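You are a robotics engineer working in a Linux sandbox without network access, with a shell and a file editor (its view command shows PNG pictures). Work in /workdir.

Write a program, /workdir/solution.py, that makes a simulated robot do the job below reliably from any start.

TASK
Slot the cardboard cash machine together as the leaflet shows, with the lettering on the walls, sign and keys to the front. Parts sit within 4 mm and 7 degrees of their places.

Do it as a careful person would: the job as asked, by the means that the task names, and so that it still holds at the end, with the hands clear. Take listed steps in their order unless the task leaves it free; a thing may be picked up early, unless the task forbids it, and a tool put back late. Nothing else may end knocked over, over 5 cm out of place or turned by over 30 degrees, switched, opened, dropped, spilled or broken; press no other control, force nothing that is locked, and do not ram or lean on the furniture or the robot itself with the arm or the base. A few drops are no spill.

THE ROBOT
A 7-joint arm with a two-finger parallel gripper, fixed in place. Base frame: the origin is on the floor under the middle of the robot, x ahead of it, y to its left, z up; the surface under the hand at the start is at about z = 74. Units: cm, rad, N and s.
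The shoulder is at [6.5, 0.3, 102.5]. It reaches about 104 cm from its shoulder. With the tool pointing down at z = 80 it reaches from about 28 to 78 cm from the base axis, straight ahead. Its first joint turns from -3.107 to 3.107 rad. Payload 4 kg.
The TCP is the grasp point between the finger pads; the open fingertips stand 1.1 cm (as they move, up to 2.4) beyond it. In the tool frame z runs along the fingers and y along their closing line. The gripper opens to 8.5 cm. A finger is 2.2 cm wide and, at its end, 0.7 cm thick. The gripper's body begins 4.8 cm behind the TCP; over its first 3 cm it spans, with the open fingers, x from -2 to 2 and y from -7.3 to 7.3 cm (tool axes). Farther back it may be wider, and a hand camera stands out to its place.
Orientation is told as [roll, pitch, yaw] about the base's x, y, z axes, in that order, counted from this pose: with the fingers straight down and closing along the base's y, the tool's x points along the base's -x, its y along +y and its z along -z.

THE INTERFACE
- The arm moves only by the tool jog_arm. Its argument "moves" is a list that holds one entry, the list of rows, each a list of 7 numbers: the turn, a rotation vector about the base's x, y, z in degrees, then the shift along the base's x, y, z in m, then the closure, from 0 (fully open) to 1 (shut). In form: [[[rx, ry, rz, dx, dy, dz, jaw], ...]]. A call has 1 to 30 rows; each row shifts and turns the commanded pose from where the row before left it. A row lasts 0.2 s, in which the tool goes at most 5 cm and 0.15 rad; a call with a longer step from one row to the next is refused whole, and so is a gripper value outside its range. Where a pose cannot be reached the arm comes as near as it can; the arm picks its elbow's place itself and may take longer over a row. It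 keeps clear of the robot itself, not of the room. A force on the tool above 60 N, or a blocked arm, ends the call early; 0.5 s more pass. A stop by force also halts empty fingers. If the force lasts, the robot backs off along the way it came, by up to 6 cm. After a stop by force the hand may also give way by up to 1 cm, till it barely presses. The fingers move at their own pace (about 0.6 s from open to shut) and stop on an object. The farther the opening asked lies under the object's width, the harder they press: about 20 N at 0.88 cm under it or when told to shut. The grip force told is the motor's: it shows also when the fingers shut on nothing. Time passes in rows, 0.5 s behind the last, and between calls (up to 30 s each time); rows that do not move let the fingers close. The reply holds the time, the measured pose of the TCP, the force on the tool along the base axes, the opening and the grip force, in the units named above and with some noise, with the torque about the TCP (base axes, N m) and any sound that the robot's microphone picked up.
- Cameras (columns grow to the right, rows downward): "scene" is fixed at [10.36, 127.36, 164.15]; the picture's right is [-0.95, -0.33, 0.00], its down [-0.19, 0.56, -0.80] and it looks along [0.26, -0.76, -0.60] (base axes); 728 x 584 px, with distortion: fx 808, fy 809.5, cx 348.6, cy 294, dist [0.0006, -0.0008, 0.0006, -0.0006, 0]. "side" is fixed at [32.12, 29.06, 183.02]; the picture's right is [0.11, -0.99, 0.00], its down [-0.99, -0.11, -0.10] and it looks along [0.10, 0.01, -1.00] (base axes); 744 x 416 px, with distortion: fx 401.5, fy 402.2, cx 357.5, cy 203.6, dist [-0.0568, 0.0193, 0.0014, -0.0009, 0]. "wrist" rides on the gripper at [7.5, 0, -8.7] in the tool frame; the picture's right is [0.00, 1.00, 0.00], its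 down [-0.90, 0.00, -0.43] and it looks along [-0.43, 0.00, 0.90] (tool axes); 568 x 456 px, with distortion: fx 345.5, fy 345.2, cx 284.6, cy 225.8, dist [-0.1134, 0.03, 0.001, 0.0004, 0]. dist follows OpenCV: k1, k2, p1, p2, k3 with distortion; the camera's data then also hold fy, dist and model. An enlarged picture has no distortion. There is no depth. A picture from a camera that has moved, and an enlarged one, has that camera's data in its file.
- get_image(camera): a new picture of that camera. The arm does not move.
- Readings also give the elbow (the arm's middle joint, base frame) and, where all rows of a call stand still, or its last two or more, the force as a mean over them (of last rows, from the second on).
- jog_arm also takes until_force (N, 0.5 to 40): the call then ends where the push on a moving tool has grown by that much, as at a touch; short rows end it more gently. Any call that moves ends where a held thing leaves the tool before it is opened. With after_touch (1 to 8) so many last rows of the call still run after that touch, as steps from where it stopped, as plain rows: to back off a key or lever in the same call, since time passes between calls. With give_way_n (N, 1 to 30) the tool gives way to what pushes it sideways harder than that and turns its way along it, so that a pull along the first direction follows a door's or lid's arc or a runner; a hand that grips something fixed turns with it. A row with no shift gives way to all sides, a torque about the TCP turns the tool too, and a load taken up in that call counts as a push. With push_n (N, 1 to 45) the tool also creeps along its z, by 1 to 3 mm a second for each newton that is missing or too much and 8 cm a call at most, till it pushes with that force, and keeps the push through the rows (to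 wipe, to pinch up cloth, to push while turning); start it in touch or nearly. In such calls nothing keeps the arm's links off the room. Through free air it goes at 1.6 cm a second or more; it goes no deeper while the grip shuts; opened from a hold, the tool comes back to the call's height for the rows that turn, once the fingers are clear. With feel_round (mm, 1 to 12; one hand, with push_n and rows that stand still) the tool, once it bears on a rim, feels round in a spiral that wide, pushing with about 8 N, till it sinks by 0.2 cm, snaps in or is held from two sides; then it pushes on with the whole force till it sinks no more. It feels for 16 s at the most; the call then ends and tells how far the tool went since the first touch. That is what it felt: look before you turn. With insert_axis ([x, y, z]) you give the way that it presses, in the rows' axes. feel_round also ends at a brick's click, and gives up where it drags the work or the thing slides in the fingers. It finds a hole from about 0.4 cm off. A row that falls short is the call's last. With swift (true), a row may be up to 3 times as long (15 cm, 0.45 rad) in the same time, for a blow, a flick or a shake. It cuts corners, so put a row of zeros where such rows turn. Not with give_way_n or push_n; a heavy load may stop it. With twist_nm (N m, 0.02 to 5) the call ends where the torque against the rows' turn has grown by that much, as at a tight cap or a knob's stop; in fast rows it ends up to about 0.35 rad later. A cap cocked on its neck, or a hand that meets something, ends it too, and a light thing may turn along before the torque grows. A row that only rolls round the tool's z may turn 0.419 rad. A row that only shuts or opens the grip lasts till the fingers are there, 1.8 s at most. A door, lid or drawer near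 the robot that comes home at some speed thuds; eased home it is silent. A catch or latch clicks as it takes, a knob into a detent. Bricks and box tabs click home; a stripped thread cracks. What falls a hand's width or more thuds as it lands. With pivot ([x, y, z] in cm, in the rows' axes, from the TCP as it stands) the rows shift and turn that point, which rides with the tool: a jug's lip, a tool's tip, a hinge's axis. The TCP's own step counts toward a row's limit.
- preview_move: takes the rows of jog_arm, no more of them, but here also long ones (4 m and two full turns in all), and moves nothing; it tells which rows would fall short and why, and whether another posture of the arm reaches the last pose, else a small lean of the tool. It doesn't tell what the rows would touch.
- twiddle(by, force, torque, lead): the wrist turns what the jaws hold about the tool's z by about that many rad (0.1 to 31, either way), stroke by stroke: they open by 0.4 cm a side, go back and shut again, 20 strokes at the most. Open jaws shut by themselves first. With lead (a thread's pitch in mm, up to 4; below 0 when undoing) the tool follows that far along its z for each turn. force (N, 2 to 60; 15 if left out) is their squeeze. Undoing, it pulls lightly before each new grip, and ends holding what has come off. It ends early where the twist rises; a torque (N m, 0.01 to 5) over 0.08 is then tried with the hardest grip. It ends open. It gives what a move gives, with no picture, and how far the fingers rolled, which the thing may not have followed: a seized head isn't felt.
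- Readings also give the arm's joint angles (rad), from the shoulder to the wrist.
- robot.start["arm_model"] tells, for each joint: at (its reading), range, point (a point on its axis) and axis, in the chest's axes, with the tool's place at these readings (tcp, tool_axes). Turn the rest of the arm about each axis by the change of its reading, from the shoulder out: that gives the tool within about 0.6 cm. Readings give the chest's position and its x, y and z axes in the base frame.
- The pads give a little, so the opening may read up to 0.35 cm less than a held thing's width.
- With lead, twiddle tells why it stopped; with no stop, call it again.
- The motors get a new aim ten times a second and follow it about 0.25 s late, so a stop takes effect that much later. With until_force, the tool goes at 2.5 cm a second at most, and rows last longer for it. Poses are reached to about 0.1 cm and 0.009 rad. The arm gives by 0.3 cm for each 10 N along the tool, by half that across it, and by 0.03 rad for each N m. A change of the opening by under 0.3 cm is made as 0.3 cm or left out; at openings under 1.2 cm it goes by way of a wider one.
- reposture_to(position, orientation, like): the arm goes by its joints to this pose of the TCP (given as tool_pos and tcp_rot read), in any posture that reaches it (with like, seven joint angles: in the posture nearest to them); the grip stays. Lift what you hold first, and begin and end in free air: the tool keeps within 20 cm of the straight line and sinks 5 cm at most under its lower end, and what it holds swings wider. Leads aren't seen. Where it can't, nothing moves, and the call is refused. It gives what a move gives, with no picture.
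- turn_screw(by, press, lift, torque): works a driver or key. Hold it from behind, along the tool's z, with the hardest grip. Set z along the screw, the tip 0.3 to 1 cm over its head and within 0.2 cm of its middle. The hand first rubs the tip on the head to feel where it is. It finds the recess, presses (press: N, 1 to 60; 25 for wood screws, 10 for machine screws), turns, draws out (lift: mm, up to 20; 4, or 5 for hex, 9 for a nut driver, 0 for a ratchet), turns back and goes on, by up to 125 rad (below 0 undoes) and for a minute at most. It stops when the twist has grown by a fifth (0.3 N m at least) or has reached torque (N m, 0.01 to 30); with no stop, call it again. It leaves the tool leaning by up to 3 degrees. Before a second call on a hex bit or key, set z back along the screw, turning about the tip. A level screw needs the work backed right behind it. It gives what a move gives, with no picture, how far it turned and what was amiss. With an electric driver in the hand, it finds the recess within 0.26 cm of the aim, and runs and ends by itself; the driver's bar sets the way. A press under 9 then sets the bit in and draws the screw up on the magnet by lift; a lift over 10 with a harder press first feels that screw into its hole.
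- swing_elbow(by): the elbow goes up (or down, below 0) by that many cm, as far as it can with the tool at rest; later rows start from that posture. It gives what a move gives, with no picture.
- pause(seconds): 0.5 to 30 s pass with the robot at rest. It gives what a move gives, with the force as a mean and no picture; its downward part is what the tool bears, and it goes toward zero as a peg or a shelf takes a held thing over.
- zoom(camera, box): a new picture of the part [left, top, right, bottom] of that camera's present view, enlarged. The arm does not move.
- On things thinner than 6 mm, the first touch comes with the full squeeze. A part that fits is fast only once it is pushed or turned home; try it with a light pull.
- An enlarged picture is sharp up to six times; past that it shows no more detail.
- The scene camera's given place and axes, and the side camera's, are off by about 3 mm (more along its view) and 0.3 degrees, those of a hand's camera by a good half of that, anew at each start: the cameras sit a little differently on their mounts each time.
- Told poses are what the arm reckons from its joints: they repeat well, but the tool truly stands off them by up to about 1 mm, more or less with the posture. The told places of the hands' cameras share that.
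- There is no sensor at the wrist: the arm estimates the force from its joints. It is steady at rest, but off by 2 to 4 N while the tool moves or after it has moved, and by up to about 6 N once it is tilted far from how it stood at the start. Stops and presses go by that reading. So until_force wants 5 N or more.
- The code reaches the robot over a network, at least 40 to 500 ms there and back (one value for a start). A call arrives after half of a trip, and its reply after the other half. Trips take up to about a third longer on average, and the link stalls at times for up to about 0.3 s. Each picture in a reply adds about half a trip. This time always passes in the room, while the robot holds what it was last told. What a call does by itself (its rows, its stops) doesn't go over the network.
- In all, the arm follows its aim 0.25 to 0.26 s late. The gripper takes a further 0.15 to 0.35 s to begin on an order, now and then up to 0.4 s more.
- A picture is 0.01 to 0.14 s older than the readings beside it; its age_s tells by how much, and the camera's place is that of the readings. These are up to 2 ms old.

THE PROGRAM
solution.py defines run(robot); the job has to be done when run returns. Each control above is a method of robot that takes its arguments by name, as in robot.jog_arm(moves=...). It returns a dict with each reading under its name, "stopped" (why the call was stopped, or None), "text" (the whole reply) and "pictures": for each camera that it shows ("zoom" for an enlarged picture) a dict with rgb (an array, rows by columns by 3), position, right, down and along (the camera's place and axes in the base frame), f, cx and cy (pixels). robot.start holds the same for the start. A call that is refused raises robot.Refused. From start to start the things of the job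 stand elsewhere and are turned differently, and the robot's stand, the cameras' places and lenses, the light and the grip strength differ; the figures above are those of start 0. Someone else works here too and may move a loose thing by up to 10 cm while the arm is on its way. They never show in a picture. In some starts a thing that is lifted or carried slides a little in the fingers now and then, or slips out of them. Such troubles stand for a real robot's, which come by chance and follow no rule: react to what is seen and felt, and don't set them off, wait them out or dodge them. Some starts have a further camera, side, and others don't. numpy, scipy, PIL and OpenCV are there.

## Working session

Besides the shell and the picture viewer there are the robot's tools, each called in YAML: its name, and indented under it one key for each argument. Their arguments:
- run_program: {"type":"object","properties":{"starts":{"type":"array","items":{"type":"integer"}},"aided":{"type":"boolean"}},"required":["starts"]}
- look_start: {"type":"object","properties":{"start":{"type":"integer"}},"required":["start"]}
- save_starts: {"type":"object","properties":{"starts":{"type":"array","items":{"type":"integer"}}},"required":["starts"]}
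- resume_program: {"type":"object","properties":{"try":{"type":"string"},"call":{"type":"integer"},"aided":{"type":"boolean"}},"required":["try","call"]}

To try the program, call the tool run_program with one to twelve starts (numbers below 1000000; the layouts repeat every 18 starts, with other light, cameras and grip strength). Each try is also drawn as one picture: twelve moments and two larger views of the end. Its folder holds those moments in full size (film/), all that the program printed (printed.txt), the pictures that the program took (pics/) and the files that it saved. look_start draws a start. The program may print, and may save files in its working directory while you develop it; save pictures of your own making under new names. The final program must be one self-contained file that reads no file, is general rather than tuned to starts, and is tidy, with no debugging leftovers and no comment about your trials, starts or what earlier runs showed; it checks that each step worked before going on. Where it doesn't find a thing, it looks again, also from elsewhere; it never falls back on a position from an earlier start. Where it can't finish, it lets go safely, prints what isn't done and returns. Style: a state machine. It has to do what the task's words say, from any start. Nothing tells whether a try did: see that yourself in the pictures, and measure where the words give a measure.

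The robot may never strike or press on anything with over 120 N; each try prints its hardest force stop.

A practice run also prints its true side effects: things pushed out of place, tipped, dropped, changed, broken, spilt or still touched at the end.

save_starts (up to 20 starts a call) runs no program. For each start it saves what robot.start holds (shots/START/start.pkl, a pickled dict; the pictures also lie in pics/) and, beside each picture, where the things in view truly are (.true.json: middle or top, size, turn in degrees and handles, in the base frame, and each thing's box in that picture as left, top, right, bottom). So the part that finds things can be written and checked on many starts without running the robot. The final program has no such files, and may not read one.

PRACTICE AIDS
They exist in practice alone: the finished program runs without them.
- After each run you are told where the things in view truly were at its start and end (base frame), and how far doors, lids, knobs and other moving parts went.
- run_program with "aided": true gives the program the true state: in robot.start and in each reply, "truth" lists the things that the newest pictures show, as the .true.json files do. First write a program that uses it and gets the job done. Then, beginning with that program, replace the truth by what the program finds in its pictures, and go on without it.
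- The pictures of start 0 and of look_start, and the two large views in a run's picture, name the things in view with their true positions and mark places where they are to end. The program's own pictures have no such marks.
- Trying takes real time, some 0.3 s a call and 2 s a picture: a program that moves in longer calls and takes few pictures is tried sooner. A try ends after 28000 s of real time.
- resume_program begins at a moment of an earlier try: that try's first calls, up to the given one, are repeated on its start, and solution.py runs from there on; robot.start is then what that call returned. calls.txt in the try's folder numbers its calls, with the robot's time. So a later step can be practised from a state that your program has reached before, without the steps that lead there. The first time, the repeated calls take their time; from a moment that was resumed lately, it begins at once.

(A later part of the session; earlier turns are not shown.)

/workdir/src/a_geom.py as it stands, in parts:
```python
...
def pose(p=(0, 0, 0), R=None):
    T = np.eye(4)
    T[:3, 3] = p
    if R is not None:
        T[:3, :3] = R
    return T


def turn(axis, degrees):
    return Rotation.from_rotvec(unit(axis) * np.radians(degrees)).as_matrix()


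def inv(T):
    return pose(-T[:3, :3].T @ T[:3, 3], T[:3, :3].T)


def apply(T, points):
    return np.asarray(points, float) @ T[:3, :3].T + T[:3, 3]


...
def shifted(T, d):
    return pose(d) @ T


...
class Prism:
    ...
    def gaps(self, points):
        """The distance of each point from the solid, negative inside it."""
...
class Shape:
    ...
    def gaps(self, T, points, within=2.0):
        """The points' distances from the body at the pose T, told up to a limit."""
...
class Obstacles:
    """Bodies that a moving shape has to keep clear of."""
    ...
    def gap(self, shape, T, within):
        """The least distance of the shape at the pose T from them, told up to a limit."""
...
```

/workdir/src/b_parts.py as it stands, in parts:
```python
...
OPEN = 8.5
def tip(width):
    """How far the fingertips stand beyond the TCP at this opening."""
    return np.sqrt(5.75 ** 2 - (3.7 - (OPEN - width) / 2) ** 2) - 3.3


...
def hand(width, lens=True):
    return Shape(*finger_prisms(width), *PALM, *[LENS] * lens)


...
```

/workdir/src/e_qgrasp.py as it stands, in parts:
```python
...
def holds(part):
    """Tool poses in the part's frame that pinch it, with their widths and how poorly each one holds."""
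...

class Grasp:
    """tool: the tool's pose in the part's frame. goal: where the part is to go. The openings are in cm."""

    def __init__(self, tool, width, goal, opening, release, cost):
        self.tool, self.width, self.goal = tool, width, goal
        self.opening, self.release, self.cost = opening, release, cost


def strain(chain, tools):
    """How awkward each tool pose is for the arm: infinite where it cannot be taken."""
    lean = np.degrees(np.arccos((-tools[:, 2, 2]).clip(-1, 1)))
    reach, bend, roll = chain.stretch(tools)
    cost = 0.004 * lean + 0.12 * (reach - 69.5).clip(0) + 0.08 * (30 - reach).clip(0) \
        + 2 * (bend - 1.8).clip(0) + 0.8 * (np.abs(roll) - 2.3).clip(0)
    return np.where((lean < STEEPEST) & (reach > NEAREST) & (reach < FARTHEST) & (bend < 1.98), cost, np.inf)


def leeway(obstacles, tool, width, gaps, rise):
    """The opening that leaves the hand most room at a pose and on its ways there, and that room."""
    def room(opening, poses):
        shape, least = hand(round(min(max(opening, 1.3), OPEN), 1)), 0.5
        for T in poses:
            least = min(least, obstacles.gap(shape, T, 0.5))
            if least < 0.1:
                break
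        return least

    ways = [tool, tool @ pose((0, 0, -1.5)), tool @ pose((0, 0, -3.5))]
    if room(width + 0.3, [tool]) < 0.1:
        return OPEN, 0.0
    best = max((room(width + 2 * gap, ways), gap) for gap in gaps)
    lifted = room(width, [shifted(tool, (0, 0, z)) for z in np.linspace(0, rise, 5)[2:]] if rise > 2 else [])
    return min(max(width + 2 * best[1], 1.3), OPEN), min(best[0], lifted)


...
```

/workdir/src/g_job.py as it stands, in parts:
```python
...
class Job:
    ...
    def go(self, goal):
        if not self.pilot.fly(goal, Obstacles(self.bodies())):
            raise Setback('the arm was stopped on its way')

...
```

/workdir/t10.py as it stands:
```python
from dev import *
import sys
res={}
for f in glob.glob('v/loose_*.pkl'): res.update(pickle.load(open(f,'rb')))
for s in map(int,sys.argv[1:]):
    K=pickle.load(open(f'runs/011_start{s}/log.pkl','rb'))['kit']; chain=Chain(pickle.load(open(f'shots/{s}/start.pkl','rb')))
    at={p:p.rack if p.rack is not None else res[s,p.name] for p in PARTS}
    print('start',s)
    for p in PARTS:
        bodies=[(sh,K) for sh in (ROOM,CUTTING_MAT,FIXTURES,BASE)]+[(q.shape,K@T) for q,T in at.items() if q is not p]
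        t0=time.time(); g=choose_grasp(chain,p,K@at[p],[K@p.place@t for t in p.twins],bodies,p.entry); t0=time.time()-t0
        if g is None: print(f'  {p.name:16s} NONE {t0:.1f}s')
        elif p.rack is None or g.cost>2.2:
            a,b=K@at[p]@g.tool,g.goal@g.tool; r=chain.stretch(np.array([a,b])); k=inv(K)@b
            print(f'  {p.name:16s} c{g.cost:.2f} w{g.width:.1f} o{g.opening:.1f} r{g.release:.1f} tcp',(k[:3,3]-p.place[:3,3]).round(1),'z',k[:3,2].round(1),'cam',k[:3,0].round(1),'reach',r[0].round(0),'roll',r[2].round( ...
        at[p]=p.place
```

```bash
cd /workdir && python - <<'E'
s=open('src/e_qgrasp.py').read()
i=s.index('class Grasp'); j=s.index('def strain'); k=s.index('def leeway')
s=s[:i]+'''class Grasp:
    """tool: the tool's pose in the part's frame. taken, goal: the part's poses when gripped and when let go."""

    def __init__(self, tool, width, taken, goal, opening, release, cost):
        self.tool, self.width, self.taken, self.goal = tool, width, taken, goal
        self.opening, self.release, self.cost = opening, release, cost


'''+s[j:k]+'''def room(obstacles, opening, poses):
    """The least gap, up to 0.5 cm, that the hand leaves at any of the poses."""
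    shape, least = hand(round(min(opening, OPEN), 1)), 0.5
    for T in poses:
        least = min(least, obstacles.gap(shape, T, 0.5)) if least > 0.1 else least
    return least


def best_opening(obstacles, tool, width, gaps):
    """The most room that the open hand can have on its way in to a pose, and the opening for it."""
    way = [tool @ pose((0, 0, -back)) for back in (0, 1.5, 3.5)]
    most, opening = max((round(room(obstacles, w, way), 2), -w) for w in np.clip(width + 2 * np.array(gaps), 1.3, OPEN))
    return most, -opening


def choose_grasp(chain, part, here, goals, bodies, rise=0.0, taken=None):
    """The best grasp that takes the part from here to one of the goals, coming down by `rise`, or None.

    taken: the pose into which the shutting fingers tip the part, if they are to tip it.
    """
    taken = here if taken is None else taken
    tools, widths, costs = holds(part)
    tips = np.array([np.c_[np.full_like(widths, x), s * (widths / 2 + y), tip(widths) - z, np.ones_like(widths)]
                     for x, y, z in ((0.75, 0.2, 0), (-0.75, 0.2, 0), (1.1, 0.6, 0.4), (-1.1, 0.6, 0.4))
                     for s in (-1, 1)])
    tips = np.einsum('nij,knj->nki', tools[:, :3], tips)
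    others, at_pick, at_taken, *at_goals = (Obstacles([*bodies, *[(part.shape, T)] * (T is not None)])
                                            for T in (None, here, taken, *goals))

    def priced(T, obstacles, lift, costs):
        costs = costs + (strain(chain, T @ tools) + strain(chain, shifted(T @ tools, (0, 0, lift)))) / 2
        usable = np.flatnonzero(np.isfinite(costs))
        if len(usable):
            costs[usable[obstacles.gaps(apply(T, tips[usable]), 0.2).min(1) < 0.12]] = np.inf
        return costs

    @lru_cache(None)
    def picking(i):
        if room(at_taken, widths[i] + 0.3, [taken @ tools[i]]) < 0.12:
            return 0, OPEN
        return best_opening(at_pick, taken @ tools[i], widths[i], (0.3, 0.5, 0.75, 1.1))

    def placing(g, i):
        tool = goals[g] @ tools[i]
        held = room(others, widths[i], [shifted(tool, (0, 0, z)) for z in np.arange(0, rise + 1, 2.0)])
        if held < 0.12:
            return 0, OPEN
        most, opening = best_opening(at_goals[g], tool, widths[i], (0.3, 0.55))
        return min(most, held), opening

    costs = priced(taken, at_taken, 2.5, costs)
    table = np.array([priced(T, at, rise + 0.8, costs + 0.3 * (1 + (T @ tools)[:, 2, 2]))
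                      for T, at in zip(goals, at_goals)])
    best = None
    for flat in np.argsort(table, axis=None)[:min(np.isfinite(table).sum(), 1500)]:
        g, i = np.unravel_index(flat, table.shape)
        if best and table[g, i] > best.cost - 0.05:
            break
        first, opening = picking(i)
        last, release = placing(g, i) if first >= 0.12 else (0, OPEN)
        cost = table[g, i] + 1.5 * sum(max(0, min(0.45, (OPEN - widths[i]) / 2) - r) for r in (first, last))
        if last >= 0.12 and (best is None or cost < best.cost):
            best = Grasp(tools[i], widths[i], taken, goals[g], opening, release, cost)
    return best


def tipped(chain, part, here):
    """The pose of a standing panel when it leans a little toward the robot, as its rails allow."""
    normal = part.shape.prisms[0].axes[2]
    toward = normal * np.sign(normal @ apply(inv(here), chain.shoulder))
    foot = pose((0, 0, part.shape.low[2] + 0.4))
    return here @ foot @ pose(R=turn(np.cross(Z, toward), 2.5)) @ inv(foot)
'''
open('src/e_qgrasp.py','w').write(s)
s=open('t10.py').read()
s=s.replace("; t0=time.time()-t0\n","""
        if 'wall' in p.name and (g is None or g.cost>1.6):
            h=choose_grasp(chain,p,K@at[p],[K@p.place@t for t in p.twins],bodies,p.entry,tipped(chain,p,K@at[p])); print('   tipped',g and g.cost); g=h
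        t0=time.time()-t0
""").replace("K@at[p]@g.tool","g.taken@g.tool").replace("p.rack is None or g.cost>2.2","s==0 or 'wall' in p.name and g.cost>1.2 or (g.cost>1.5 and p.name not in('deck','key block')) or t0>4")
open('t10.py','w').write(s)
E
export OMP_NUM_THREADS=1; (python t10.py 0 1 3 7 8 10 > v/o1.txt 2>&1 & python t10.py 11 12 13 14 16 17 > v/o2.txt 2>&1; wait); cat v/o1.txt v/o2.txt | cut -c1-150
```

```text
start 0
  battery          c0.64 w1.7 o2.7 r2.8 tcp [-0.  -0.   1.5] z [-0. -0. -1.] cam [-0.  1. -0.] reach [29. 60.] roll [1.2 1.1] 0.8s
  motor            c1.13 w2.2 o3.2 r3.3 tcp [-1.2  0.   2.6] z [-0.  0. -1.] cam [ 1. -0. -0.] reach [38. 52.] roll [-0.7 -0.5] 0.7s
  receipt roll     c0.77 w2.4 o3.4 r3.5 tcp [ 0.  -0.   1.4] z [-0.  0. -1.] cam [ 0.2 -1.  -0. ] reach [30. 63.] roll [-1.9 -1.9] 1.8s
  card sleeve      c0.67 w1.8 o2.8 r2.9 tcp [0.  0.  2.1] z [ 0.  0. -1.] cam [ 1. -0.  0.] reach [30. 52.] roll [-0.7 -0.5] 0.6s
  right bearer     c0.68 w0.6 o1.6 r1.7 tcp [-0.   0.   2.7] z [-0.  0. -1.] cam [ 1. -0. -0.] reach [65. 55.] roll [-1.  -0.5] 0.3s
  left bearer      c0.91 w0.6 o1.6 r1.7 tcp [-2.1  0.   2.8] z [ 0.1  0.  -1. ] cam [ 1.  -0.   0.1] reach [65. 55.] roll [-1.2 -0.8] 0.5s
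  back roller      c0.84 w1.8 o2.8 r2.9 tcp [ 0.  -0.   1.8] z [-0. -0. -1.] cam [-0.  1. -0.] reach [56. 59.] roll [0.6 1. ] 0.2s
  front roller     c0.84 w1.8 o2.8 r2.9 tcp [-0.  -0.   1.8] z [-0. -0. -1.] cam [-0.  1. -0.] reach [59. 56.] roll [0.7 0.9] 0.2s
  money            c0.77 w8.0 o8.5 r8.5 tcp [-0.   0.   0.9] z [-0. -0. -1.] cam [-0.  1. -0.] reach [45. 58.] roll [1.2 1. ] 0.5s
  right side wall  c0.86 w0.6 o1.6 r1.7 tcp [ 1.  -0.  -0.1] z [ 0.4 -0.  -0.9] cam [ 0.9 -0.   0.4] reach [69. 44.] roll [-1.3 -0.4] 0.7s
  left side wall   c1.16 w0.6 o1.6 r1.7 tcp [ 1.3  0.  -0.1] z [ 0.6 -0.  -0.8] cam [-0.8  0.  -0.6] reach [70. 49.] roll [1.6 1.2] 0.7s
  front wall       c0.88 w0.6 o1.6 r1.7 tcp [-0.  -2.7  2.6] z [-0. -0. -1.] cam [-0.  1. -0.] reach [50. 51.] roll [1.6 1. ] 0.8s
  back wall        c1.19 w0.6 o1.6 r1.7 tcp [ 0.  -1.8  6.6] z [-0. -0. -1.] cam [-0.  1. -0.] reach [61. 65.] roll [1.6 1.1] 0.9s
  screen           c0.81 w0.6 o1.6 r1.7 tcp [-0.  -0.   3.6] z [-0. -0. -1.] cam [ 0. -1.  0.] reach [55. 62.] roll [-1.6 -2.1] 0.8s
  deck             c3.18 w1.8 o4.0 r2.9 tcp [-0.7  5.5  3. ] z [ 0.7  0.2 -0.7] cam [0.7 0.2 0.7] reach [65. 37.] roll [-1.5 -0.4] 1.4s
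  card             c1.13 w0.3 o1.3 r1.3 tcp [0.  0.  5.6] z [-0.  0. -1.] cam [ 1. -0. -0.] reach [36. 53.] roll [ 0.1 -0.5] 0.6s
  key block        c2.19 w5.6 o6.6 r6.2 tcp [-1.3  0.   1.9] z [-0.1  0.  -1. ] cam [ 1.  -0.  -0.1] reach [27. 58.] roll [-0.9 -0.5] 0.8s
  roof             c0.80 w5.8 o6.8 r6.9 tcp [-0.  -0.   1.4] z [-0. -0. -1.] cam [-0.  1. -0.] reach [43. 64.] roll [1.6 1.1] 0.4s
  sign             c0.62 w0.6 o1.6 r1.7 tcp [ 0.  -0.   1.9] z [-0. -0. -1.] cam [-0.  1. -0.] reach [65. 65.] roll [0.7 1.1] 0.3s
start 1
  battery          c1.75 w2.6 o4.8 r3.7 tcp [-1.4 -0.   1.2] z [ 0.7  0.  -0.7] cam [0.7 0.  0.7] reach [59. 39.] roll [-0.3 -2.8] 0.1s
start 3
  motor            c2.08 w2.2 o3.2 r3.3 tcp [-2.4  0.   2.7] z [ 0.3  0.  -1. ] cam [1.  0.  0.3] reach [26. 42.] roll [-2.5 -0.5] 0.3s
start 7
  receipt roll     c2.46 w2.4 o4.6 r3.5 tcp [-0.9  1.5  1.4] z [ 0.4 -0.7 -0.6] cam [ 0.3 -0.5  0.8] reach [51. 64.] roll [ 0.1 -2.2] 0.6s
  back wall        c1.25 w0.6 o1.6 r1.7 tcp [ 0.  -1.8  6.6] z [-0. -0. -1.] cam [ 0. -1.  0.] reach [67. 66.] roll [-1.4 -1.8] 0.1s
start 8
  receipt roll     c2.02 w2.4 o4.6 r3.5 tcp [-1.7  0.6  1.1] z [ 0.8 -0.3 -0.5] cam [ 0.5 -0.2  0.9] reach [46. 55.] roll [-0.3 -2.5] 0.4s
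  right side wall  c1.24 w0.6 o1.6 r1.7 tcp [ 1.3  0.  -0.1] z [ 0.6  0.  -0.8] cam [0.8 0.  0.6] reach [71. 41.] roll [-1.5 -0.6] 0.1s
   tipped 2.2676515852042747
  left side wall   c1.71 w0.6 o2.8 r1.7 tcp [1.5 0.  0. ] z [ 0.8  0.  -0.6] cam [-0.6 -0.  -0.8] reach [73. 50.] roll [1.5 0.8] 0.1s
  back wall        c1.29 w0.6 o1.6 r1.7 tcp [0.  0.  6.9] z [ 0.   0.3 -1. ] cam [-0.  -1.  -0.3] reach [61. 64.] roll [-1.4 -1.9] 0.1s
start 10
  left side wall   c1.56 w0.6 o1.6 r1.7 tcp [ 1.4  0.  -0.1] z [ 0.7 -0.  -0.7] cam [ 0.7 -0.   0.7] reach [73. 54.] roll [-1.4 -2. ] 0.1s
   tipped 2.1843656520210892
  back wall        c1.99 w0.6 o2.8 r1.7 tcp [ 0.  -3.1  7.2] z [-0.   0.5 -0.9] cam [ 0.  -0.9 -0.5] reach [71. 68.] roll [-1.3 -1.6] 0.1s
start 11
  motor            c1.68 w2.2 o3.2 r3.3 tcp [-0.   0.   2.7] z [-0.3  0.  -1. ] cam [ 1.  -0.  -0.3] reach [27. 67.] roll [ 0.9 -0.4] 0.7s
  right side wall  c1.42 w0.6 o1.6 r1.7 tcp [ 1.4  0.  -0.1] z [ 0.7 -0.  -0.7] cam [ 0.7 -0.   0.7] reach [71. 42.] roll [-1.5 -0.5] 0.7s
   tipped 3.466718924204788
  left side wall   c2.05 w0.6 o2.8 r1.7 tcp [-4.3  0.  -0.1] z [ 0.8 -0.  -0.6] cam [-0.6  0.  -0.8] reach [73. 49.] roll [1.5 0.7] 0.7s
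  back wall        c1.51 w0.6 o1.6 r1.7 tcp [-0.  -1.9  7. ] z [-0.   0.4 -0.9] cam [ 0.  -0.9 -0.4] reach [66. 66.] roll [-1.3 -1.8] 0.9s
start 12
start 13
  motor            c1.97 w2.2 o2.8 r3.3 tcp [-2.9 -0.   2.6] z [ 0.3 -0.  -1. ] cam [ 1.  -0.   0.3] reach [35. 50.] roll [ 0.4 -0.4] 0.2s
  receipt roll     c1.89 w2.4 o4.6 r3.5 tcp [-1.3  1.1  1.4] z [ 0.7 -0.6 -0.5] cam [ 0.4 -0.3  0.9] reach [56. 62.] roll [-0.4 -2.3] 0.9s
   tipped 2.5874102035137323
  back wall        c1.98 w0.6 o2.8 r1.7 tcp [0.  1.1 7.1] z [-0.   0.5 -0.9] cam [-0.  -0.9 -0.5] reach [71. 68.] roll [-1.3 -1.6] 0.2s
start 14
  motor            c2.08 w2.2 o2.8 r3.3 tcp [0.4 0.  2.6] z [-0.3 -0.  -1. ] cam [ 1.  -0.  -0.3] reach [56. 67.] roll [0.8 0. ] 0.4s
   tipped None
  back wall        NONE 0.2s
start 16
   tipped 2.5811187658935544
  back wall        c1.98 w0.6 o2.8 r1.7 tcp [-0.   1.1  7.1] z [-0.   0.5 -0.9] cam [-0.   0.9  0.5] reach [71. 68.] roll [1.9 1.6] 0.2s
start 17
  motor            c1.62 w2.2 o3.2 r3.3 tcp [-1.2 -0.   2.7] z [ 0.1 -0.  -1. ] cam [-1.   0.  -0.1] reach [35. 54.] roll [0.2 2.8] 0.3s
   tipped None
  back wall        c1.97 w0.6 o2.8 r1.7 tcp [ 0. -1.  7.] z [-0.   0.4 -0.9] cam [ 0.  -0.9 -0.4] reach [72. 68.] roll [-1.3 -1.6] 0.2s
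```

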